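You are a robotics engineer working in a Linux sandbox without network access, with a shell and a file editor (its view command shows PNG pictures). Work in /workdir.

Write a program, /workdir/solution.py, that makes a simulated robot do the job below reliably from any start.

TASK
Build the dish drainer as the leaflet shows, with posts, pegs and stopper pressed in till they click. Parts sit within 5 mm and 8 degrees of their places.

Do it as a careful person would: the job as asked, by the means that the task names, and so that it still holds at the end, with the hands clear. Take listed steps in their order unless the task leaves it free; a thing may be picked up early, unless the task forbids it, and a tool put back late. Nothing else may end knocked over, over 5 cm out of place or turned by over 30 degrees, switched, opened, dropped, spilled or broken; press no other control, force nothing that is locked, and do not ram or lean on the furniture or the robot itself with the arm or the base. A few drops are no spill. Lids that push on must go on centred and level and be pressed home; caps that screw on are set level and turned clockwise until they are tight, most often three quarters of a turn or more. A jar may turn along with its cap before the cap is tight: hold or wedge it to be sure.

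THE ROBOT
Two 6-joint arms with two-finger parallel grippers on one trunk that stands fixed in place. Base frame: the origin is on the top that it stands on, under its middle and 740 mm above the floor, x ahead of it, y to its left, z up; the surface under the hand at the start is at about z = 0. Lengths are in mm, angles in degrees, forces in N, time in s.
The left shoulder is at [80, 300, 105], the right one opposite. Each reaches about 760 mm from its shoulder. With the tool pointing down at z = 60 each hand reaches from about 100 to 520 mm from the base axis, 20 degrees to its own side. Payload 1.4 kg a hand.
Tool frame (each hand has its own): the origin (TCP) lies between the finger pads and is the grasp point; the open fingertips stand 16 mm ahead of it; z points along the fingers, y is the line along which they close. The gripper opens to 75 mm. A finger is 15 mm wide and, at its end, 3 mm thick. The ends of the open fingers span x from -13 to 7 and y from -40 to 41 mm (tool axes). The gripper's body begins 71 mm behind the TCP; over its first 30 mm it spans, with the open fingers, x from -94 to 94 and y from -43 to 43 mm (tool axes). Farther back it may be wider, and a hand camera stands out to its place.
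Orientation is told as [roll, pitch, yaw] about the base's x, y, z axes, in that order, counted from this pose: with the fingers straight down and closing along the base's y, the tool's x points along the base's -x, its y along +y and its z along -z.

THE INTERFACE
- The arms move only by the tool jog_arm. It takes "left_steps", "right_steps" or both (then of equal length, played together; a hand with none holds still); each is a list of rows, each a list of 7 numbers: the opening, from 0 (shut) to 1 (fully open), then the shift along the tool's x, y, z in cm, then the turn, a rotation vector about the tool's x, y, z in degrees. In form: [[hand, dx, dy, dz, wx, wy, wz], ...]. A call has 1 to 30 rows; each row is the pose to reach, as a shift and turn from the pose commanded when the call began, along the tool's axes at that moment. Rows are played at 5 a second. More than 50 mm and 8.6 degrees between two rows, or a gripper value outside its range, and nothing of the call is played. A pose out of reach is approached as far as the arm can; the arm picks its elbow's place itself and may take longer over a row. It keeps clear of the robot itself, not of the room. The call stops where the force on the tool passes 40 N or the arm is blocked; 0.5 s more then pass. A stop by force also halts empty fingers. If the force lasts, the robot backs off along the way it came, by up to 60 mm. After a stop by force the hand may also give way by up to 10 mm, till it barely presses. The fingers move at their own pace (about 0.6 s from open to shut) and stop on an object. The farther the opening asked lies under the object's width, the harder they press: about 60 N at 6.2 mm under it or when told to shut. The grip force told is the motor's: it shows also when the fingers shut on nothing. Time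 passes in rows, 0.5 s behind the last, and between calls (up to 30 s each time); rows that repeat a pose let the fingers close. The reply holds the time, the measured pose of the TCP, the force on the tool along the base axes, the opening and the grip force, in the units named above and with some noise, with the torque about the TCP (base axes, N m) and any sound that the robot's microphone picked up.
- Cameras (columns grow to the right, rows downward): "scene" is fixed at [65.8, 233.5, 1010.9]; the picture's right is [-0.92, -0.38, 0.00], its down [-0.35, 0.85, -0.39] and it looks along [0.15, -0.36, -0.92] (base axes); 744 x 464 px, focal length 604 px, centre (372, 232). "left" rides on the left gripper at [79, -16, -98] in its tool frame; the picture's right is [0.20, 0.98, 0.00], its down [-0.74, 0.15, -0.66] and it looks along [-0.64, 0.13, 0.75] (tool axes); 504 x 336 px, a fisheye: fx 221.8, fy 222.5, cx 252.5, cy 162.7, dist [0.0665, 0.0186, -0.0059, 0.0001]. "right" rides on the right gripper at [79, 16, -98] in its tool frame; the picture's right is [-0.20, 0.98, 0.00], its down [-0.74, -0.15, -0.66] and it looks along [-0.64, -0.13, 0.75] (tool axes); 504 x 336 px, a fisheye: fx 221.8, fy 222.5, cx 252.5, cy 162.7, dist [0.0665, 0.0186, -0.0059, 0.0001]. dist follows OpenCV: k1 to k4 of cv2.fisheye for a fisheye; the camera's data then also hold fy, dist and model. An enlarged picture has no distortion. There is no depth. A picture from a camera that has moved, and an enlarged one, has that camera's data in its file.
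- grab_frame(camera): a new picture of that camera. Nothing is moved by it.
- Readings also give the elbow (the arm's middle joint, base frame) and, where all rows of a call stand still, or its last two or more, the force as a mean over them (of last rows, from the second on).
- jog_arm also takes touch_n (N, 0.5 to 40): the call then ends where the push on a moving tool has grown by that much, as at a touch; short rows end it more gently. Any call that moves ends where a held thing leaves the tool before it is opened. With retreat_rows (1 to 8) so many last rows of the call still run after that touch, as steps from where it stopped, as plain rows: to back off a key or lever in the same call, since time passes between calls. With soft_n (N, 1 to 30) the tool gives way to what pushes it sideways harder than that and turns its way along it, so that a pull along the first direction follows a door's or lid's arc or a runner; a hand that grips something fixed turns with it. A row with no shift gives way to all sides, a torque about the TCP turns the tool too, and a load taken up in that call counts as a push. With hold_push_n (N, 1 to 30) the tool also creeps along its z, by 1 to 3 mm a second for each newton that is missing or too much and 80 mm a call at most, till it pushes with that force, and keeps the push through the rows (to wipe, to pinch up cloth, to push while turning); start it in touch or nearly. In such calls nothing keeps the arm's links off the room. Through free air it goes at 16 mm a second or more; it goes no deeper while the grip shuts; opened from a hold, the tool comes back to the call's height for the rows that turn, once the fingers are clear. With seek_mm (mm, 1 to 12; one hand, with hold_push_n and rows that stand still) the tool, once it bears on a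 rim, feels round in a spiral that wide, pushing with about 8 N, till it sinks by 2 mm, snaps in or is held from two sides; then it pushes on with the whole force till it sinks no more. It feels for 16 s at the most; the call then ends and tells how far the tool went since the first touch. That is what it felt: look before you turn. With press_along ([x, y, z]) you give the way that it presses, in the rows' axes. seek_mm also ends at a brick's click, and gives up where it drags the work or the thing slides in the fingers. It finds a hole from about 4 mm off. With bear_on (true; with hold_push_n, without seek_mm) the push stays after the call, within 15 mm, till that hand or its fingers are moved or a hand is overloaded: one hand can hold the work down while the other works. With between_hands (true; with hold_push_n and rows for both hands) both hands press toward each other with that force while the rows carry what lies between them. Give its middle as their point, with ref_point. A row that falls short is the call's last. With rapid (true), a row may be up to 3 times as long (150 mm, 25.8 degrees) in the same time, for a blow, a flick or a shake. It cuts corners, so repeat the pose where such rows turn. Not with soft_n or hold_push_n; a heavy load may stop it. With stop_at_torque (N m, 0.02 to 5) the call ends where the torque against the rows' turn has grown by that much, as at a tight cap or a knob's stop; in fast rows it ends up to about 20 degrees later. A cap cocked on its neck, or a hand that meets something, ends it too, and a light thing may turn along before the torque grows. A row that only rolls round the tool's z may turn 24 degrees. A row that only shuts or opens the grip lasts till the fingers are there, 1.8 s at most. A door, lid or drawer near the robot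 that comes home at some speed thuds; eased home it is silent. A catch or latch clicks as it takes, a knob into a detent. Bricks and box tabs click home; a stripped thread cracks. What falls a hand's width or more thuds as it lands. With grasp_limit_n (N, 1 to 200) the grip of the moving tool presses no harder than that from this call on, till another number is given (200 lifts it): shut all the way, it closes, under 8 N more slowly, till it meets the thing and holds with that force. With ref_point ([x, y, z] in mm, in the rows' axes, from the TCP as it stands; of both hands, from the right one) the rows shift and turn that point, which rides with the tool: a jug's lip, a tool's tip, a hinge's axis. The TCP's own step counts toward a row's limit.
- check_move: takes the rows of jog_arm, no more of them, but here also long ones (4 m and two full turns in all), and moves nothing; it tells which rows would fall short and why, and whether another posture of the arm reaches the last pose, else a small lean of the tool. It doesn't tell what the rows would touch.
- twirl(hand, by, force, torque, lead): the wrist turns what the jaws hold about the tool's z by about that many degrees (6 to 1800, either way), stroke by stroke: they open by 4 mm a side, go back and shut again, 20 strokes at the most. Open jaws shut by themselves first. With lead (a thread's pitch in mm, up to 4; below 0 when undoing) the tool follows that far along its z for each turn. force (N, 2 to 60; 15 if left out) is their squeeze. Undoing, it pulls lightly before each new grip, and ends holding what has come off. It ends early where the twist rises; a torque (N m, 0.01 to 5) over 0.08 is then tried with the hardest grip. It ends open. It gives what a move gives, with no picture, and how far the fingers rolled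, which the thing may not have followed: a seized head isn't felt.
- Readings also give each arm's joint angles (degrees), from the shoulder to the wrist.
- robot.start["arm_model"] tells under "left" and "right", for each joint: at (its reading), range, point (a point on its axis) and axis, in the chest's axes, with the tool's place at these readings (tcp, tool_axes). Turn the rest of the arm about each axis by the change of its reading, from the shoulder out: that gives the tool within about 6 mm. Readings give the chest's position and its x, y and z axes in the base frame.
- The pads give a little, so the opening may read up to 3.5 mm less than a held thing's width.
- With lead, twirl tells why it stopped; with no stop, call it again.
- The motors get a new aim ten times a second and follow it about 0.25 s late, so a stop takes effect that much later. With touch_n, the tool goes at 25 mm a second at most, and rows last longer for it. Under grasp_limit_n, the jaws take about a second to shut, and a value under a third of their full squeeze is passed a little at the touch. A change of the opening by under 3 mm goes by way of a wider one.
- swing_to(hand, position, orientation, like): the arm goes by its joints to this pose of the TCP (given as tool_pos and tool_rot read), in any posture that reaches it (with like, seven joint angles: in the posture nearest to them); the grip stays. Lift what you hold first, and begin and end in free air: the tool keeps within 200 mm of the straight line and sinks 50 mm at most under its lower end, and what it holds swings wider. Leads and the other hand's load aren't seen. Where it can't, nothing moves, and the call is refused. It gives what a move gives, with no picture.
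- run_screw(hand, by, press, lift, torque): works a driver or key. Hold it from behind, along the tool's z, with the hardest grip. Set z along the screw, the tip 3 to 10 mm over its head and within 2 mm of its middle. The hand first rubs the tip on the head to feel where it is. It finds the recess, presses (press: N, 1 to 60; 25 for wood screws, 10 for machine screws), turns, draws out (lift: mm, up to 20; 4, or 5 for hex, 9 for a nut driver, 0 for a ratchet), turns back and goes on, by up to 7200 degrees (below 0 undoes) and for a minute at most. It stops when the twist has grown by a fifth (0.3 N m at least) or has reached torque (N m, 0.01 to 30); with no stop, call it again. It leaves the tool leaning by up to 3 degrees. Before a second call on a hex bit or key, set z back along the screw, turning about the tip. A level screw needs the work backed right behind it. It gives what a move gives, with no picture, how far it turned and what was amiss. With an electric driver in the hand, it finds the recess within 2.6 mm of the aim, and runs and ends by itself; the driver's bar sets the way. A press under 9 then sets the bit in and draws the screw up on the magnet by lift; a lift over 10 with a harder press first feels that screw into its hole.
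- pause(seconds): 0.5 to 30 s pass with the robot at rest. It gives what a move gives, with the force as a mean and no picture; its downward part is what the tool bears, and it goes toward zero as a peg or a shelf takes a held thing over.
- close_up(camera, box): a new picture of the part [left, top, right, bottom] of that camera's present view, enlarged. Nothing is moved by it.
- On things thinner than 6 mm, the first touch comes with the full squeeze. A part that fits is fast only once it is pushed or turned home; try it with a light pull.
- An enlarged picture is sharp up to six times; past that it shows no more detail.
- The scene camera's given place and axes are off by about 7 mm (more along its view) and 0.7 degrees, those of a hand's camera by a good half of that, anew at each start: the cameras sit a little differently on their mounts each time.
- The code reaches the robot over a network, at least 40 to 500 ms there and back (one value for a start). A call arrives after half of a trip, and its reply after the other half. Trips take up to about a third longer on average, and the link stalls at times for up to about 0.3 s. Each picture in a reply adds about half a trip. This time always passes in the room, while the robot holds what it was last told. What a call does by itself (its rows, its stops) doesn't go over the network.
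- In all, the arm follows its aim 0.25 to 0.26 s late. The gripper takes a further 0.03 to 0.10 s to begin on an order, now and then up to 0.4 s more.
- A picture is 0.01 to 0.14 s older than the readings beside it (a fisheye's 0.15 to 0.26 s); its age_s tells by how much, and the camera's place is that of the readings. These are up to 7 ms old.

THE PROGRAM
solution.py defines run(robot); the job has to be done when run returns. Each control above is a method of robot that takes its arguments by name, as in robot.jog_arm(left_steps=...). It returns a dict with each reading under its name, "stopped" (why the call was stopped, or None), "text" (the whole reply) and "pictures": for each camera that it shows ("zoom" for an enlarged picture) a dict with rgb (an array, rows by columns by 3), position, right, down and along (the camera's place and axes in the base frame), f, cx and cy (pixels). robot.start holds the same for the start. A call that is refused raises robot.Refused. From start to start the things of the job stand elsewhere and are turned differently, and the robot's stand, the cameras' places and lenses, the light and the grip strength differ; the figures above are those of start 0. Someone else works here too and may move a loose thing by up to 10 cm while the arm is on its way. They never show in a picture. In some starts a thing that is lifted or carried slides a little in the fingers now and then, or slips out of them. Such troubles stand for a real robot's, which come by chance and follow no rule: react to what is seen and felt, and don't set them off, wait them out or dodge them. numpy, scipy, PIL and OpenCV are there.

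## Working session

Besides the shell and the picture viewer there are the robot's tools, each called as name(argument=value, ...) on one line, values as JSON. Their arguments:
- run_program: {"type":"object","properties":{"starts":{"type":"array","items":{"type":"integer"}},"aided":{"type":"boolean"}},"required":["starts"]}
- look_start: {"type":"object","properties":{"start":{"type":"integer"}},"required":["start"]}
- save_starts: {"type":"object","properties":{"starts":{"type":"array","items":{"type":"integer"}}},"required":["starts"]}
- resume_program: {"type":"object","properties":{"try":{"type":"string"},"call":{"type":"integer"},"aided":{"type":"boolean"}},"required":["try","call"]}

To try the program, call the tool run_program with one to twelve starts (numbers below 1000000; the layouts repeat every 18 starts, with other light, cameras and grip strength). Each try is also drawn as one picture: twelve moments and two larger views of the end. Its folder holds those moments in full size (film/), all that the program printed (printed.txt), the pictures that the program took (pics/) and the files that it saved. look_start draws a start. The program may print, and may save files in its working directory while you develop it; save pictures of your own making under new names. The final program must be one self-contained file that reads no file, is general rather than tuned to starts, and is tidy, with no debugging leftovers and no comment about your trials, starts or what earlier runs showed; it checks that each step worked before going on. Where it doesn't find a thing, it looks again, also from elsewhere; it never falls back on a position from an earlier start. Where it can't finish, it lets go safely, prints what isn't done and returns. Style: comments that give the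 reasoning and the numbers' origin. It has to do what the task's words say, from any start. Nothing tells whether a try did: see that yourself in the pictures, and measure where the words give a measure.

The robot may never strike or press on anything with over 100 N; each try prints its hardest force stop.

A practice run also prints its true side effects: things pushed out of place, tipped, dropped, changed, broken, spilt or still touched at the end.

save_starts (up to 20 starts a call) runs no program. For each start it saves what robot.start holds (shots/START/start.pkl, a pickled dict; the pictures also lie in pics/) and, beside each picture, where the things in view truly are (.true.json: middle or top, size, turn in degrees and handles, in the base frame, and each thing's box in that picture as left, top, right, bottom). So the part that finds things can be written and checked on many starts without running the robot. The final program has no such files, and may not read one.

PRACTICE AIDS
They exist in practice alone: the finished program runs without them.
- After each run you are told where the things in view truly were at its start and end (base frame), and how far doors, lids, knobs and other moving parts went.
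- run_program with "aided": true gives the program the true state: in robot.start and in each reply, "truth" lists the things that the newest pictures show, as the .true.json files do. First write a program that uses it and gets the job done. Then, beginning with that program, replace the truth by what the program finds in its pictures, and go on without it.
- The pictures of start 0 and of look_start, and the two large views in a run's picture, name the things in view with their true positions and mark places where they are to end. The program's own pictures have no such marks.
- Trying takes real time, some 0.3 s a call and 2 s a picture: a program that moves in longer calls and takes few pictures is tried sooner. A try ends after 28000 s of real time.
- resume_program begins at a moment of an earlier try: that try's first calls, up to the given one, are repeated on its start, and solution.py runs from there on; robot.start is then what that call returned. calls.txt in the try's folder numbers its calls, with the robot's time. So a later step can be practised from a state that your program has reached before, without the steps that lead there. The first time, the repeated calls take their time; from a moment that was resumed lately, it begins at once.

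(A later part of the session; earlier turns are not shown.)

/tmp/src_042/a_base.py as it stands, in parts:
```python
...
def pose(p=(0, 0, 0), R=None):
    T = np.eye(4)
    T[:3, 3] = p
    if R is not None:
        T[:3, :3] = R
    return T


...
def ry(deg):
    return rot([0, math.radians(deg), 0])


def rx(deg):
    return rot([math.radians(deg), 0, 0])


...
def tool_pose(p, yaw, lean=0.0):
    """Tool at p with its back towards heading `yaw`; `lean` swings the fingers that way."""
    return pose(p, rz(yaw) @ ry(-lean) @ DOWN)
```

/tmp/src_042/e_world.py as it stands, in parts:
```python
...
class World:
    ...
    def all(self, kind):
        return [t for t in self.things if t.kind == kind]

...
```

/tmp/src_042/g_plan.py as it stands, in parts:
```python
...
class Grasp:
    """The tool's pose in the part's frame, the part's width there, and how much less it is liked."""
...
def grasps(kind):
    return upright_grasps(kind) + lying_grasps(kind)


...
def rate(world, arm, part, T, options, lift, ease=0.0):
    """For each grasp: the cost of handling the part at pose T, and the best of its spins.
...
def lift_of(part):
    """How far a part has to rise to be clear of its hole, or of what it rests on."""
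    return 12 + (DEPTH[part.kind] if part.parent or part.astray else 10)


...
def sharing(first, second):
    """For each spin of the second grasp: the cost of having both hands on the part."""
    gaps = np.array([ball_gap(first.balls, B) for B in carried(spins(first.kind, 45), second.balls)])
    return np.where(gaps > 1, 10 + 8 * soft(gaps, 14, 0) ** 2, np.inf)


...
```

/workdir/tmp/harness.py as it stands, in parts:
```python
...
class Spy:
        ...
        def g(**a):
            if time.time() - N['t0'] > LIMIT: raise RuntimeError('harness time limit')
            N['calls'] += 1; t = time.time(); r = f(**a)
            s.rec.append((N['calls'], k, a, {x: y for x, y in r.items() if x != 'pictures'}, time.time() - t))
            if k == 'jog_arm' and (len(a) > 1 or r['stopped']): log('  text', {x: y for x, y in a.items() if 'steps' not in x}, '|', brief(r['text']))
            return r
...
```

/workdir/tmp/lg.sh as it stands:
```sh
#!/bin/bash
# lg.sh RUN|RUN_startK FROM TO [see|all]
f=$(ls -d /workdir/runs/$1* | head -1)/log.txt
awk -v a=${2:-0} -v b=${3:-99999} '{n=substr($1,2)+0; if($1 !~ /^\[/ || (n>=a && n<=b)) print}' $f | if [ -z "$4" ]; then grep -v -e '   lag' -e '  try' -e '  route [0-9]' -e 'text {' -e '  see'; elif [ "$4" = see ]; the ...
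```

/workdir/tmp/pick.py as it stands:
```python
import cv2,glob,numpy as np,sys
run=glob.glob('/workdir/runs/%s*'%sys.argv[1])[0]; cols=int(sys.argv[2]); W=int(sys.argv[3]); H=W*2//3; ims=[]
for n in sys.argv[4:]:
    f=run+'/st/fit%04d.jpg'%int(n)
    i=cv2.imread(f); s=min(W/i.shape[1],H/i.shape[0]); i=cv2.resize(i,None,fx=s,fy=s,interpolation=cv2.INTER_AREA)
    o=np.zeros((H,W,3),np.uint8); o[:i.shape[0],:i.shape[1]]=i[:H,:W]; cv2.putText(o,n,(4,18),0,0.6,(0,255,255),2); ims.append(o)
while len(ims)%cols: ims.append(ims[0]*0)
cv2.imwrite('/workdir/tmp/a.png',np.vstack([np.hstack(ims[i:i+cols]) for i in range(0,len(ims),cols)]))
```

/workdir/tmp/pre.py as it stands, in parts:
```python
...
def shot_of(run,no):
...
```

View /workdir/tmp/a.png

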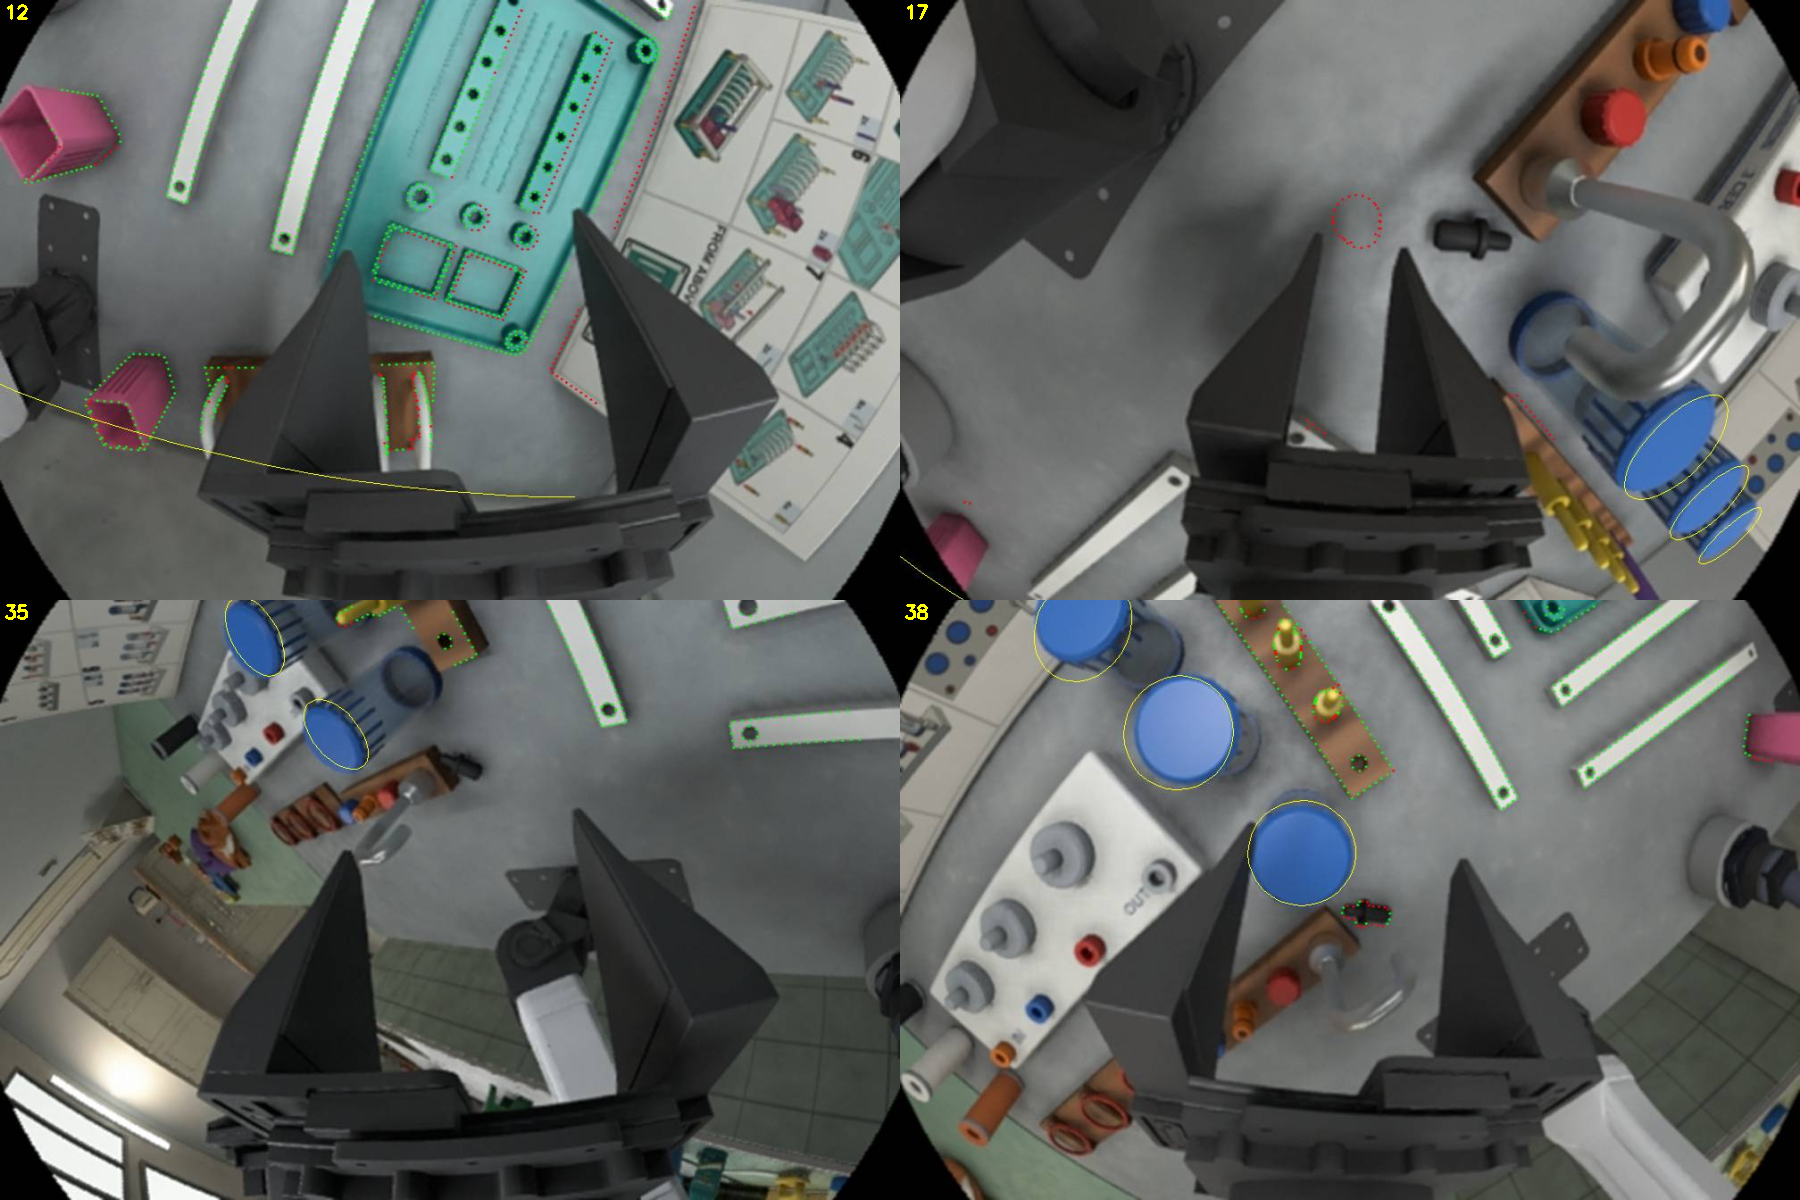

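```bash
cd /workdir && export OMP_NUM_THREADS=1 OPENBLAS_NUM_THREADS=1; tmp/lg.sh 042_start160 10 45 all | grep -v "   lag\|  try" | cut -c1-210 | head -70; ls runs/042_start160/st | grep fit | head -14; python3 tmp/pick.py 042_start160 3 640 13 16 18 30 33 36
```

```text
[10 78]   see left tray 0.71 291 [-4.91  8.79 -6.19 -0.34  0.35  1.  ] [ 412.06 -257.66    0.02] True
[10 78]   see left holder 0.92 248 [-3.35  2.3   3.71  0.19  0.13  0.14] [234.89 -23.05  -0.01] True
[10 78]   see left rack 0.61 104 [ 0.73  0.19  0.09 -0.01  0.05 -0.05] [ 396.5  -606.78    0.02] True
[10 79]   see left long rail 1.0 95 [ 0.11  0.35 -0.11 -0.03 -0.03 -0.06] [ 261.28 -318.48   -0.02] True
[10 79]   see left long rail 1.0 91 [ 0.01  0.24 -0.07 -0.02 -0.02 -0.  ] [ 199.75 -304.31   -0.01] True
[10 79]   see left short rail 1.0 43 [-0.11  0.26  0.1   0.   -0.01  0.11] [ 132.19 -162.4     0.01] True
[10 79]   route 1 0 40.0 [40. 40.] [166.26 185.25] 185 False
[12 87]   see right tray 0.87 496 [ 4.82  3.81  1.    0.96 -0.93 -0.31] [ 410.04 -257.45    0.01] True
[12 88]   see right long rail 1.0 95 [-0.65 -0.25 -0.69 -0.15  0.02  0.07] [ 258.55 -318.2    -0.07] True
[12 88]   see right long rail 1.0 127 [-0.02  0.03 -0.54 -0.13  0.03 -0.06] [ 196.5  -303.43   -0.04] True
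[12 88]   see right short rail 1.0 44 [ 0.   -0.03 -0.23 -0.04  0.03 -0.03] [ 129.54 -161.16   -0.  ] True
[12 88]   see right cup 0.72 51 [ 0.06  0.22  0.07 -0.    0.    0.21] [  85.71 -444.4     0.01] True
[12 88]   see right stopper 1.0 20 [-0.35 -0.15  0.08  0.    0.    0.  ] [ 147.57 -288.57    0.02] True
[13 93] PLAN stopper right 14.3 [ 0.  0. 46.] [-0.17  0.   -0.98] [ 147.57 -288.57    0.02] [-0.  0.  1.] 8 
[14 96]  near 3.0 7.5
[14 97]   route 1 0 40.0 [40. 40.] [187.53 129.1 ] 188 False
[16 105]   see right tray 0.75 357 [-1.03 -0.01  2.59  0.21  0.13  0.11] [ 406.15 -258.31    0.05] True
[16 105]   see right long rail 1.0 155 [ 0.01 -0.06 -0.2   0.02  0.02  0.04] [ 255.25 -318.32   -0.1 ] True
[16 105]   see right long rail 1.0 149 [-0.09  0.02 -0.17  0.01  0.01  0.04] [ 193.92 -303.7    -0.07] True
[16 105]   see right short rail 1.0 62 [-0.11  0.27  0.22  0.01  0.01 -0.01] [391.99 -68.53   0.04] True
[16 105]   see right cup 0.79 77 [-0.4   0.25  0.09 -0.03 -0.02  0.2 ] [  81.85 -444.55    0.02] True
[16 105]   see right cup 0.76 52 [-0.14  0.21  0.06  0.   -0.01  0.54] [ 193.71 -629.75    0.  ] True
[16 105]   see right stopper 0.89 24 [ 0.01  0.11  0.03 -0.    0.    0.  ] [ 144.56 -288.54    0.03] True
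[16 106]   route 1 0 6.0 [38.72  6.03] [127.32  75.57] 127 False
[18 115]   see right long rail 1.0 102 [-0.41  1.28 -0.77  0.25  0.06 -0.02] [ 254.11 -319.26   -0.11] True
[18 115]   see right long rail 1.0 125 [-0.01  0.17 -0.02  0.04  0.02 -0.03] [ 192.61 -304.35   -0.09] True
[18 115]   see right short rail 1.0 62 [-0.07  0.29  0.   -0.   -0.01 -0.09] [ 126.13 -161.87   -0.06] True
[18 115]   see right cup 0.4 47 [-0.36  0.38  0.54  0.02  0.02 -0.03] [  80.76 -445.22    0.01] False
[18 115]   see right stopper 0.0 0 [0. 0. 0. 0. 0. 0.] [ 143.6  -289.31    0.03] False
[18 115]   review right cup 0.4 118
[18 115]   see right cup 0.4 47 [-0.36  0.38  0.54  0.02  0.02 -0.03] [  80.76 -445.22    0.01] False
[18 115] TROUBLE not where it was: stopper
[18 115] MARK trouble
[24 127]   route 1 0 26.0 [26.03 40.  ] [190.89 264.55] 265 False
[25 130]   route 1 0 40.0 [40. 40.] [211.77 169.62] 212 False
[27 137]   route 1 0 40.0 [40. 40.] [169.75 169.62] 170 False
[28 141]   route 1 0 40.0 [40. 40.] [266.51 264.55] 267 False
[30 145]   see scene tray 0.91 454 [-0.01 -0.2   0.25  0.04 -0.01  0.  ] [ 405.08 -259.53    0.06] True
[30 145]   see scene holder 0.87 222 [ 0.03  0.05 -0.11  0.02 -0.02 -0.01] [230.61 -22.87   0.02] True
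[30 145]   see scene rack 0.97 420 [ 0.16 -0.07  0.17  0.01 -0.07 -0.02] [ 386.18 -608.7     0.05] True
[30 146]   see scene long rail 1.0 99 [ 0.02 -0.02 -0.04 -0.   -0.    0.01] [ 253.96 -319.35   -0.08] True
[30 146]   see scene long rail 1.0 82 [-0.   -0.04 -0.01 -0.   -0.    0.01] [ 192.53 -304.44   -0.07] True
[30 146]   see scene short rail 1.0 66 [ 0.03 -0.06 -0.05 -0.    0.01  0.01] [391.   -69.37   0.04] True
[30 146]   see scene short rail 1.0 69 [ 0.02 -0.08 -0.02  0.    0.    0.  ] [ 126.22 -161.91   -0.05] True
[30 146]   see scene cup 0.95 57 [ 0.   -0.06 -0.1  -0.01 -0.   -0.13] [ 192.73 -630.47    0.01] True
[30 148]  look at [ 143.6  -289.31    0.  ] ['stopper']
[30 148]   route 1 0 25.8 [40.   25.76] [264.79 166.75] 265 False
[32 159]   see left tray 0.63 161 [-0.56 -0.3  -0.03 -0.2  -0.05  0.01] [ 405.28 -260.39    0.07] True
[32 159]   see left rack 0.68 224 [-0.52 -0.67  1.57  0.21 -0.23  0.15] [ 384.69 -610.29    0.1 ] True
[32 159]   see left long rail 1.0 110 [0.02 0.15 0.12 0.01 0.01 0.03] [ 254.05 -320.29   -0.08] True
[32 159]   see left long rail 1.0 123 [-0.06  0.11  0.29  0.03  0.02  0.06] [ 192.71 -305.1    -0.06] True
[32 159]   see left short rail 1.0 75 [-0.07  0.34  0.68  0.06 -0.01  0.09] [ 127.44 -162.2    -0.01] True
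[32 159]   see left cup 0.63 12 [-0.01  0.05  0.06  0.01  0.01 -0.01] [  79.98 -445.18    0.01] True
[32 159]   see left cup 0.83 25 [ 0.06  0.   -0.06 -0.01  0.    0.14] [ 190.41 -631.16   -0.  ] True
[32 162]  look at [ 153. -399.   10.] ['stopper']
[32 162]  look at [ 225. -243.   10.] ['stopper']
[32 163]   route 3 0 25.2 [25.24 40.  ] [162.79 264.55] 265 False
[33 169]   route 1 0 40.0 [40. 40.] [169.69 152.12] 170 False
[36 178]   see right tray 0.77 333 [ 0.06  0.05  0.14 -0.01 -0.07  0.06] [ 405.45 -262.11    0.01] True
[36 178]   see right long rail 1.0 152 [-0.05 -0.05 -0.03  0.02  0.03  0.02] [ 253.91 -320.7    -0.09] True
[36 178]   see right short rail 1.0 50 [-0.09 -0.02 -0.12 -0.02  0.02 -0.01] [392.87 -71.72   0.02] True
[36 178]   see right short rail 1.0 49 [ 0.07 -0.03 -0.07 -0.01 -0.   -0.01] [ 127.55 -162.2    -0.01] True
[36 178]   see right cup 0.76 48 [-0.14 -0.04  0.16 -0.02  0.01  0.  ] [  79.89 -445.26    0.02] True
[36 183]   lead stopper [ 110.59 -359.92   13.06] [ 0.43  0.89 -0.15] 1.0 [(0.93, 30)] True (np.float64(0.9333333333333333), np.False_)
[36 183]   lead stopper [ 111.13 -357.66   17.05] [ 0.44  0.89 -0.12] 0.85 [(0.97, 29)] True (np.float64(0.8206896551724138), np.False_)
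[36 183]   lead stopper [ 120.51 -333.32   48.51] [ 0.15  0.17 -0.97] 0.85 [(0.81, 32)] False False
[36 183]   lead stopper [ 120.45 -333.24   48.75] [ 0.15  0.17 -0.97] 0.85 [(0.81, 31)] False False
[36 183]   lead stopper [ 122.76 -325.39   58.35] [ 0.11  0.04 -0.99] 0.85 [(0.74, 31)] False False
[36 183]   lead stopper [ 122.96 -325.74   57.91] [ 0.1   0.04 -0.99] 0.85 [(0.72, 32)] False False
[36 183]  look at [ 118.06 -344.45   10.49] ['stopper']
fit0008.jpg
fit0010.jpg
fit0012.jpg
fit0013.jpg
fit0018.jpg
fit0024.jpg
fit0030.jpg
fit0032.jpg
fit0036.jpg
fit0038.jpg
fit0039.jpg
fit0040.jpg
fit0044.jpg
fit0050.jpg[ WARN:0@0.019] global loadsave.cpp:275 findDecoder imread_('/workdir/runs/042_start160/st/fit0016.jpg'): can't open/read file: check file path/integrity
Traceback (most recent call last):
  File "/workdir/tmp/pick.py", line 5, in <module>
    i=cv2.imread(f); s=min(W/i.shape[1],H/i.shape[0]); i=cv2.resize(i,None,fx=s,fy=s,interpolation=cv2.INTER_AREA)
                             ^^^^^^^
AttributeError: 'NoneType' object has no attribute 'shape'
```

View /workdir/tmp/a.png

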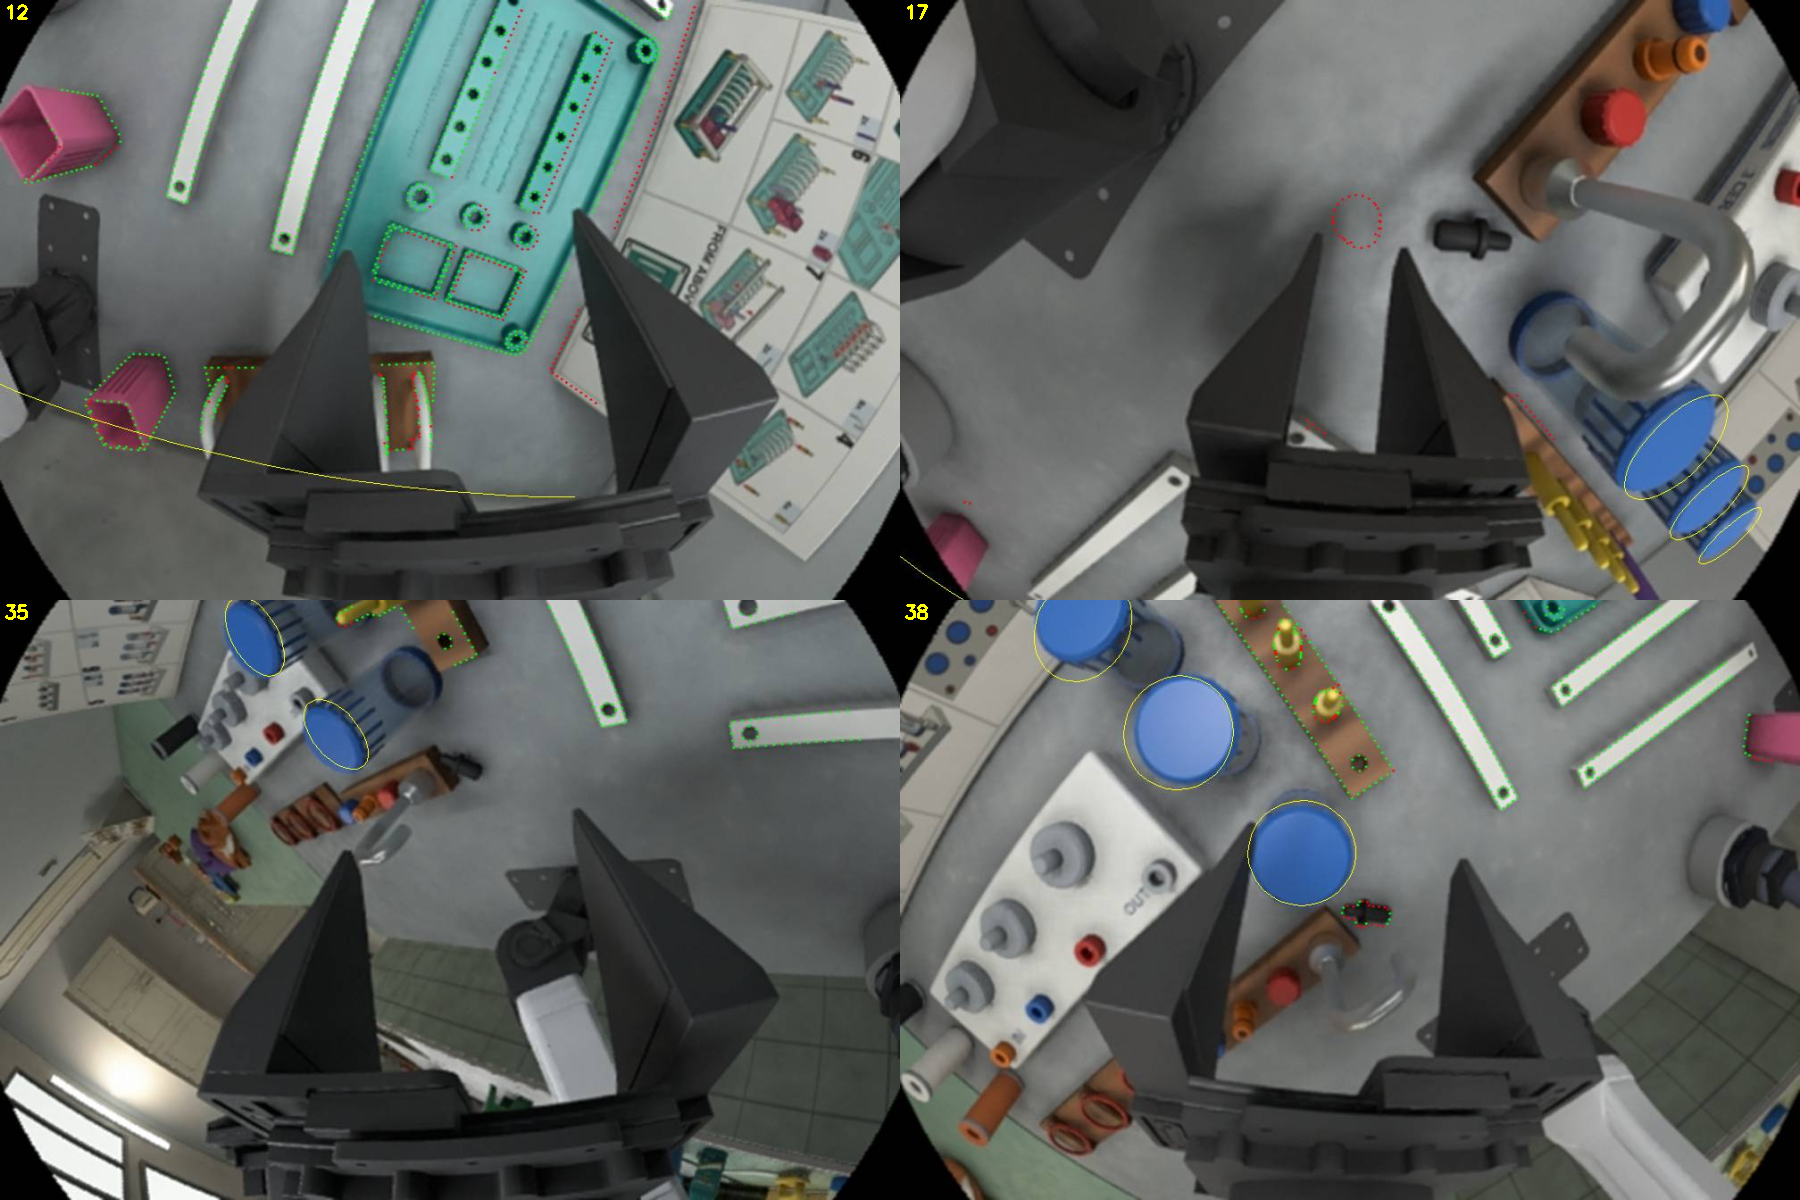

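```bash
cd /workdir && export OMP_NUM_THREADS=1 OPENBLAS_NUM_THREADS=1; python3 tmp/pick.py 042_start160 2 900 12 18 36 38; grep -n "FEET\s*=\|MAST\s*=\|GUARDED\|UPPER\b.*=\|JOINT_LOW\s*=\|BASES\s*=" -A2 src/d_arm.py src/a_base.py src/c_parts.py | head -60; sed -n 60,108p src/d_arm.py
```

```text
src/d_arm.py:7:BASES = {'left': np.array([60.0, 300, 0]), 'right': np.array([60.0, -300, 0])}
src/d_arm.py:8:SHOULDER_AT, UPPER, FORE, WRIST = (20.0, 0.0, 105.0), 264.0, 252.3, 73.7
src/d_arm.py-9-TOOL_AT = np.array([44.0, 0.0, 166.3])
src/d_arm.py-10-CHAIN = [((0, 0, 0), 2), (SHOULDER_AT, 1), ((0, 0, UPPER), 1), ((0, 0, FORE), 1), ((0, 0, WRIST), 0), ((0, 0, 0), 2)]
src/d_arm.py:11:JOINT_LOW = np.radians([-148, -88, 12, -74, -88, -118])   # the elbow stays short of straight
src/d_arm.py-12-JOINT_HIGH = np.radians([148, 118, 161, 101.8, 88, 118])
src/d_arm.py-13-
--
src/d_arm.py:97:FEET = {name: [slab(b + [0, 0, 3], (36, 100, 3)), slab(b + [0, 0, 35], (40, 40, 35), 10),
src/d_arm.py-98-               rod(b + [0, 0, 70], b + [0, 0, 100], 52)] for name, b in BASES.items()}
src/d_arm.py:99:MAST = [rod((0, 0, 0), (0, 0, 30), 52), rod((0, 0, 60), (0, 0, 90), 36), rod((0, 0, 90), (-155, 0, 550), 24),
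src/d_arm.py-100-        slab((-130, 0, 650), (80, 80, 80), 40)]
src/d_arm.py-101-# The shapes that the robot itself keeps apart, fitted to where check_move begins to refuse. It takes
--
src/d_arm.py:103:GUARDED_HAND = {side: np.vstack([finger_balls(75), [(83, -side * 16, -115, 17), (58, -side * 16, -121, 14)],
src/d_arm.py-104-                                 [(x, y, -65, 11) for x in (-85, -57, -29, -1) for y in (-57, -28, 0, 28, 57)]])
src/d_arm.py-105-                for side in (1, -1)}
src/d_arm.py:106:GUARDED_TRUNK = [rod((0, 0, 0), (0, 0, 30), 52), rod((0, 0, 60), (0, 0, 90), 29), rod((0, 0, 90), (-155, 0, 550), 18),
src/d_arm.py-107-                 *[slab(b + [0, 0, 28], (35, 104, 28)) for b in BASES.values()]]
src/d_arm.py-108-UPPER_RADIUS = 45.0
        back, front, thick = (np.interp(z, (-58, -12, 16), v) for v in ((-59, -29, -5), (6, 10, 6), (29, 8, 3.5)))
        r = thick / 2
        for x in np.linspace(back + r, front - r, max(int((front - back) / max(1.3 * thick, 5)), 2) + 1):
            balls += [(x, side * (opening / 2 + r), z, r) for side in (1, -1)]
    return np.array(balls)


def palm_balls(opening, side):
    """The gripper's body with its slides, the stick and the camera, and the motor behind them."""
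    wide = max(43.0, opening / 2 + 42) - 14
    return np.array([(x, y, -86, 18) for x in (-76, -44, -10) for y in np.linspace(-wide, wide, 5)]
                    + [(x, -side * 16, -108, 15) for x in (10, 35, 60)] + [(84, -side * 16, -102, 24)]
                    + [(-44, 0, z, 38) for z in (-118, -155)])


# Balls along the links, each in the frame of the joint that carries it.
LINK_BALLS = {1: [(0, 0, z, 42) for z in (40, 85, 130, 175, 220)],
              2: [(0, 0, 0, 52), (-45, 0, 45, 50)] + [(-50 + 10 * k, 0, 95 + 38 * k, 40) for k in range(4)],
              3: [(0, 0, 0, 44), (-45, 0, 25, 35), (-40, 0, 74, 38), (-72, 0, 74, 34)]}


def carried(T, balls):
    """Balls given in the frame T, or in each of a stack of frames."""
    balls = np.asarray(balls, float)
    centres = balls[:, :3] @ np.swapaxes(T[..., :3, :3], -1, -2) + T[..., None, :3, 3]
    return np.concatenate([centres, np.broadcast_to(balls[:, 3:], centres.shape[:-1] + (1,))], -1)


def part_balls(kind):
    balls = []
    for T, half, r in SOLIDS[kind]:
        axes = [np.linspace(-h, h, int(2 * h / max(2 * r, 20)) + 2) if h > 0 else [0] for h in half]
        balls += [(*p, r) for p in apply(T, np.stack(np.meshgrid(*axes), -1).reshape(-1, 3))]
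    return np.array(balls)


# The arms' feet with their plates, and the mast between them.
FEET = {name: [slab(b + [0, 0, 3], (36, 100, 3)), slab(b + [0, 0, 35], (40, 40, 35), 10),
               rod(b + [0, 0, 70], b + [0, 0, 100], 52)] for name, b in BASES.items()}
MAST = [rod((0, 0, 0), (0, 0, 30), 52), rod((0, 0, 60), (0, 0, 90), 36), rod((0, 0, 90), (-155, 0, 550), 24),
        slab((-130, 0, 650), (80, 80, 80), 40)]
# The shapes that the robot itself keeps apart, fitted to where check_move begins to refuse. It takes
# the fingers as wide open however they stand, and each foot as a block.
GUARDED_HAND = {side: np.vstack([finger_balls(75), [(83, -side * 16, -115, 17), (58, -side * 16, -121, 14)],
                                 [(x, y, -65, 11) for x in (-85, -57, -29, -1) for y in (-57, -28, 0, 28, 57)]])
                for side in (1, -1)}
GUARDED_TRUNK = [rod((0, 0, 0), (0, 0, 30), 52), rod((0, 0, 60), (0, 0, 90), 29), rod((0, 0, 90), (-155, 0, 550), 18),
                 *[slab(b + [0, 0, 28], (35, 104, 28)) for b in BASES.values()]]
UPPER_RADIUS = 45.0
```

View /workdir/tmp/a.png

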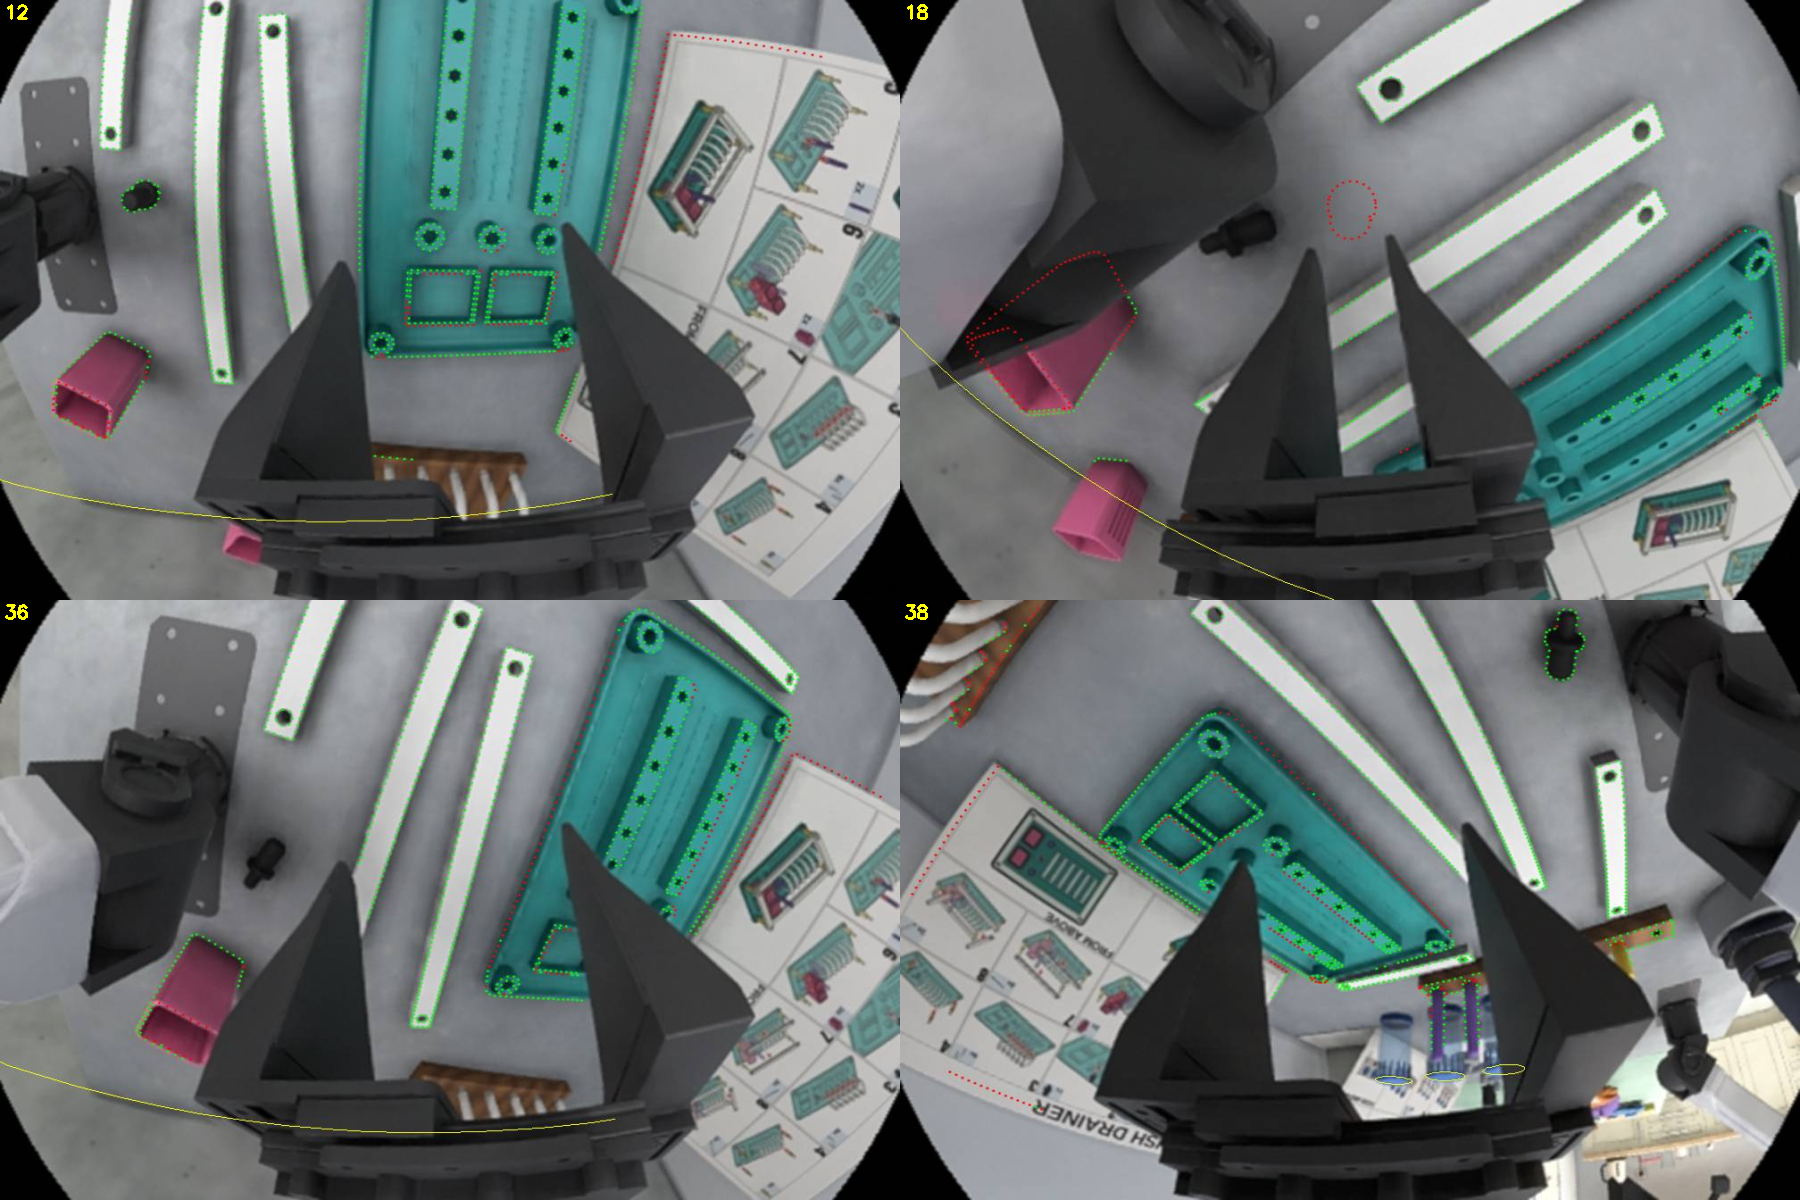

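```bash
cd /workdir && export OMP_NUM_THREADS=1 OPENBLAS_NUM_THREADS=1; cat tmp/ed.py; grep -n "stopper" src/c_parts.py; grep -n "def tool_pose" -A8 src/*.py; grep -h "TROUBLE not where it was: stopper" -l runs/0[234]*/log.txt | wc -l; ls -d runs/0[34]*_start* | wc -l; for f in $(grep -l "TROUBLE not where it was: stopper" runs/0[234]*/log.txt); do echo $f; grep "PLAN stopper" $f | grep -v HANDOVER | cut -c1-150 | head -3; done; ls runs/042_start160/st | grep shot | head -20 | tr '\n' ' '
```

```text
def _p(f): return f if '/' in f else '/workdir/src/'+f+('' if f.endswith('.py') else '.py')
def sub(f,a,b,n=1):
    f=_p(f); s=open(f).read(); assert a in s,(f,a); open(f,'w').write(s.replace(a,b) if n==0 else s.replace(a,b,n))
def between(f,a,b,new):
    """replace from the start of a up to (not including) b"""
    f=_p(f); s=open(f).read(); i=s.index(a); j=len(s) if b is None else s.index(b,i+1); open(f,'w').write(s[:i]+new+s[j:])
13:PLUG = 14.0       # length of the plug under a post, a peg, the stopper or a hoop's leg
23:SEATS = ([('stopper', flat(*TRAY_BOSSES[1], z=7))]
31:DEPTH = {'stopper': PLUG, 'post': PLUG, 'peg': PLUG, 'hoop': PLUG, 'cup': 12.0,
33:PLUGGED = ('stopper', 'post', 'peg')
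40:CATCH = {'stopper': 2.2, 'post': 2.2, 'peg': 2.2, 'hoop': 1.6, 'cup': 1.4, 'long rail': 2.3, 'short rail': 2.3}
55:    'stopper': [lying(10.1, 20, ry(98.5)), lying(19, 19, ry(180))],
115:    'stopper': Shape('black', [PLUG_PIECE, turned((10.5, PLUG), (10.5, 18)), turned((7.1, 18), (8, 35), (6.1, 38))]),
169:    'stopper': [rod((0, 0, 5), (0, 0, 12), 5), rod((0, 0, 20), (0, 0, 31), 7.6)]
src/a_base.py:100:def tool_pose(p, yaw, lean=0.0):
src/a_base.py-101-    """Tool at p with its back towards heading `yaw`; `lean` swings the fingers that way."""
src/a_base.py-102-    return pose(p, rz(yaw) @ ry(-lean) @ DOWN)
16
124
runs/020_start25/log.txt
[15 65] PLAN stopper right 4.1 [ 0.  0. 41.] [ 0.47  0.   -0.88] [311.85 127.39   0.  ] [ 0. -0.  1.] 
[40 144] PLAN stopper right 1.2 [ 0.  0. 35.] [ 0.47  0.   -0.88] [307.93 127.63  10.67] [ 0. -0.  1.] 
runs/022_start28/log.txt
[13 49] PLAN stopper right 0.3 [ 0.  0. 35.] [ 0.17  0.   -0.98] [187.28  82.36   0.02] [-0.  0.  1.] 
[35 118] PLAN stopper left 17.3 [-7.01  0.    2.12] [0.97 0.   0.26] [121.36 144.05  13.64] [ 0.56 -0.81 -0.18] 
runs/025_start100/log.txt
[15 84] PLAN stopper right 0.0 [ 0.  0. 38.] [ 0.17  0.   -0.98] [187.71  84.15   0.02] [ 0. -0.  1.] 18 
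[33 168] PLAN stopper right 15.4 [6. 0. 4.] [-1.  0. -0.] [201.8  159.41  13.61] [-0.2  -0.96 -0.18] 18 
runs/025_start101/log.txt
[15 63] PLAN stopper right 0.1 [ 0.  0. 38.] [ 0.17  0.   -0.98] [ 114.6  -145.87    0.03] [ 0. -0.  1.] 18 
[32 143] PLAN stopper right 27.8 [-9.5  0.  30. ] [ 1.  0. -0.] [ 192.51 -200.01   13.61] [-0.84  0.52 -0.18] 18 
runs/025_start105/log.txt
[15 94] PLAN stopper right 0.2 [ 0.  0. 38.] [ 0.34  0.   -0.94] [230.9   38.42  -0.  ] [0. 0. 1.] 18 
[49 288] PLAN stopper right 41.0 [10.51  0.   32.82] [-0.97  0.   -0.26] [ 402.29 -261.38   13.61] [-0.95 -0.24 -0.18] 18 
[73 415] PLAN stopper right 42.1 [ 9.5  0.  30. ] [-1.  0. -0.] [ 401.93 -261.45   13.61] [-0.95 -0.25 -0.18] 10 
runs/026_start55/log.txt
[13 89] PLAN stopper left 25.6 [ 0.  0. 42.] [ 0.67  0.   -0.74] [427.31 235.55   0.  ] [0. 0. 1.] 8 
[35 171] PLAN stopper left 19.7 [ 0.  0. 46.] [ 0.57  0.   -0.82] [422.44 236.08   0.  ] [0. 0. 1.] 8 
runs/026_start57/log.txt
[15 98] PLAN stopper right 0.0 [ 0.  0. 38.] [ 0.17  0.   -0.98] [ 212.66 -143.17   -0.02] [ 0. -0.  1.] 18 
runs/035_start93/log.txt
[15 98] PLAN stopper right 0.0 [ 0.  0. 38.] [ 0.17  0.   -0.98] [ 214.14 -143.45   -0.  ] [ 0. -0.  1.] 18 
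[34 153] PLAN stopper left 17.3 [-7.01  0.    2.12] [0.97 0.   0.26] [ 110.73 -129.89   13.06] [ 0.97 -0.18 -0.15] 18 
[57 209] PLAN stopper left 18.8 [-7.01  0.    2.12] [0.97 0.   0.26] [ 110.8  -129.36   13.06] [ 0.98 -0.14 -0.15] 18 
runs/036_start127/log.txt
[15 91] PLAN stopper left 28.4 [ 0.  0. 42.] [ 0.67  0.   -0.74] [423.28 235.52   0.  ] [ 0. -0.  1.] 8 
[37 163] PLAN stopper left 43.2 [ 0.  0. 46.] [ 0.  0. -1.] [423.2  235.36   0.  ] [0. 0. 1.] 10 
runs/037_start118/log.txt
[13 79] PLAN stopper right 0.0 [ 0.  0. 38.] [ 0.17  0.   -0.98] [188.27  83.12   0.01] [ 0. -0.  1.] 18 
[30 137] PLAN stopper left 16.7 [6.  0.  2.5] [-1.  0. -0.] [101.58  35.83  13.06] [ 0.89  0.44 -0.15] 10 
[44 176] PLAN stopper left 16.9 [7.01 0.   4.38] [-0.97  0.   -0.26] [101.28  36.75  13.92] [ 0.89  0.44 -0.15] 18 
runs/040_start118/log.txt
[13 55] PLAN stopper right 1.0 [ 0.  0. 38.] [ 0.17  0.   -0.98] [187.89  83.06   0.01] [ 0. -0.  1.] 18 
[31 106] PLAN stopper left 15.1 [6.  0.  2.5] [-1.  0. -0.] [116.33  44.13  13.06] [ 0.87  0.47 -0.15] 18 
runs/040_start148/log.txt
[24 131] PLAN stopper right 1.6 [ 0.  0. 38.] [ 0.34  0.   -0.94] [  13.87 -127.58   -0.  ] [-0. -0.  1.] 18 
[44 197] PLAN stopper right 2.4 [ 0.  0. 38.] [ 0.47  0.   -0.88] [  14.38 -128.71    0.  ] [0. 0. 1.] 14 
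[64 263] PLAN stopper right 2.0 [ 0.  0. 38.] [ 0.17  0.   -0.98] [  14.8  -129.76    0.  ] [0. 0. 1.] 12 
runs/041_start150/log.txt
[13 58] PLAN stopper right 1.4 [ 0.  0. 38.] [ 0.09  0.   -1.  ] [ 167.41 -236.59    0.01] [-0.  0.  1.] 14 
[29 132] PLAN stopper right 31.4 [-10.01   0.    27.32] [0.97 0.   0.26] [ 167.96 -245.77   13.06] [ 0.15 -0.98 -0.15] 15 
runs/041_start154/log.txt
[32 166] PLAN stopper right 1.0 [ 0.  0. 38.] [ 0.17  0.   -0.98] [186.52  82.35   0.05] [0. 0. 1.] 18 
[49 224] PLAN stopper left 15.2 [6.  0.  2.5] [-1.  0. -0.] [126.08  30.39  13.06] [ 0.74  0.65 -0.15] 13 
runs/042_start160/log.txt
[13 93] PLAN stopper right 14.3 [ 0.  0. 46.] [-0.17  0.   -0.98] [ 147.57 -288.57    0.02] [-0.  0.  1.] 8 
runs/042_start170/log.txt
[13 83] PLAN stopper left 9.0 [ 0.  0. 38.] [-0.34  0.   -0.94] [184.2  316.64  -0.  ] [-0. -0.  1.] 12 
[38 189] PLAN stopper left 47.8 [ 9.86  0.   35.69] [-0.87  0.   -0.5 ] [252.13 359.76  11.78] [-0.8  -0.59 -0.13] 10 
shot0005.pkl shot0008.pkl shot0010.pkl shot0012.pkl shot0013.pkl shot0016.pkl shot0018.pkl shot0024.pkl shot0027.pkl shot0030.pkl shot0032.pkl shot0036.pkl shot0038.pkl shot0039.pkl shot0040.pkl shot0044.pkl shot0050.pkl shot0052.pkl shot0054.pkl shot0056.pkl 
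```

```bash
cd /workdir && export OMP_NUM_THREADS=1 OPENBLAS_NUM_THREADS=1; cat > tmp/t31.py <<'E'
exec(open('/workdir/tmp/pre.py').read())
import time
def log(*a): pass
def ends(depths=(5,),tilts=(0,)):
    return [Grasp('stopper', pose((0,0,19), ry(-90)) @ pose(R=rx(t)) @ tool_pose((0,0,0),90,0) @ pose((0,0,d-16)), 38, 5, 4) for d in depths for t in tilts]
def slanted(sl):
    found=[]
    for at,yaw,width,height in [((0, 0, 2.5), 0, 10, 11), ((0, 0, 30), 0, 15.6, 8)]:
        for slant in sl:
            reach = min((height - 1 - 6 * abs(math.sin(math.radians(slant)))) / math.cos(math.radians(slant)), 16)
            found += [Grasp('stopper', tool_pose(at, yaw, side * (90 + slant)) @ pose((0, 0, reach - 16)), width, 3 + (slant / 25) ** 2, 5) for side in (1, -1)]
    return found
E=[Grasp('stopper', pose((0,0,19), np.array([[0,0,1.],[s,0,0],[0,s,0]]))@pose((0,0,5-16)),38,5,4) for s in (1,-1)]
print([np.linalg.det(g.G[:3,:3]) for g in E])
if __name__=='__main__' and len(sys.argv)<2:
  for run,no in (('042_start160',40),('042_start170',41)):
    w,s=shot_of(run,no); p=w.all('stopper')[0]; print(run,p.known,p.pose()[:3,3],p.pose()[:3,2])
    for ease in (0,3,7):
        for name,opts in (('now',grasps('stopper')),('ends',E),('slant',slanted((-45,45,-55,55)))):
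            out=[]
            for arm in w.arms.values():
                c,t=rate(w,arm,p,p.pose(),opts,lift_of(p),ease); out.append((arm.name,int(np.isfinite(c).sum()),round(c.min(),1)))
            print('  ',ease,name,out)
  print([round(sharing(E[0],g).min(),1) for g in grasps('stopper')])
E
python3 tmp/t31.py
```

```text
[np.float64(1.0), np.float64(1.0)]
042_start160 True [ 110.52 -359.46   13.06] [ 0.44  0.89 -0.15]
   0 now [('left', 0, np.float64(inf)), ('right', 0, np.float64(inf))]
   0 ends [('left', 0, np.float64(inf)), ('right', 0, np.float64(inf))]
   0 slant [('left', 0, np.float64(inf)), ('right', 0, np.float64(inf))]
   3 now [('left', 0, np.float64(inf)), ('right', 0, np.float64(inf))]
   3 ends [('left', 0, np.float64(inf)), ('right', 0, np.float64(inf))]
   3 slant [('left', 0, np.float64(inf)), ('right', 0, np.float64(inf))]
   7 now [('left', 0, np.float64(inf)), ('right', 0, np.float64(inf))]
   7 ends [('left', 0, np.float64(inf)), ('right', 0, np.float64(inf))]
   7 slant [('left', 0, np.float64(inf)), ('right', 0, np.float64(inf))]
042_start170 True [252.13 359.76  11.78] [-0.8  -0.59 -0.13]
   0 now [('left', 0, np.float64(inf)), ('right', 0, np.float64(inf))]
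   0 ends [('left', 0, np.float64(inf)), ('right', 0, np.float64(inf))]
   0 slant [('left', 0, np.float64(inf)), ('right', 0, np.float64(inf))]
   3 now [('left', 0, np.float64(inf)), ('right', 0, np.float64(inf))]
   3 ends [('left', 0, np.float64(inf)), ('right', 0, np.float64(inf))]
   3 slant [('left', 0, np.float64(inf)), ('right', 0, np.float64(inf))]
   7 now [('left', 2, np.float64(18.2)), ('right', 0, np.float64(inf))]
   7 ends [('left', 0, np.float64(inf)), ('right', 0, np.float64(inf))]
   7 slant [('left', 0, np.float64(inf)), ('right', 0, np.float64(inf))]
[np.float64(inf), np.float64(inf), np.float64(inf), np.float64(inf), np.float64(inf), np.float64(inf), np.float64(inf), np.float64(inf), np.float64(inf), np.float64(inf), np.float64(inf), np.float64(inf), np.float64(inf), np.float64(inf), np.float64(inf), np.float64(inf), np.float64(inf), np.float64(inf), np.float64(inf), np.float64(inf), np.float64(inf), np.float64(inf), np.float64(inf), np.float64(inf), np.float64(inf), np.float64(inf), np.float64(inf), np.float64(inf), np.float64(inf), np.float64(inf), np.float64(inf), np.float64(inf), np.float64(inf), np.float64(inf), np.float64(inf), np.float64(inf), np.float64(inf), np.float64(inf), np.float64(inf), np.float64(inf), np.float64(inf), np.float64(inf), np.float64(inf), np.float64(16.5), np.float64(inf), np.float64(16.4), np.float64(inf), np.float64(16.6), np.float64(16.7), np.float64(16.5), np.float64(inf), np.float64(inf), np.float64(inf), np.float64(inf), np.float64(inf)]
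```

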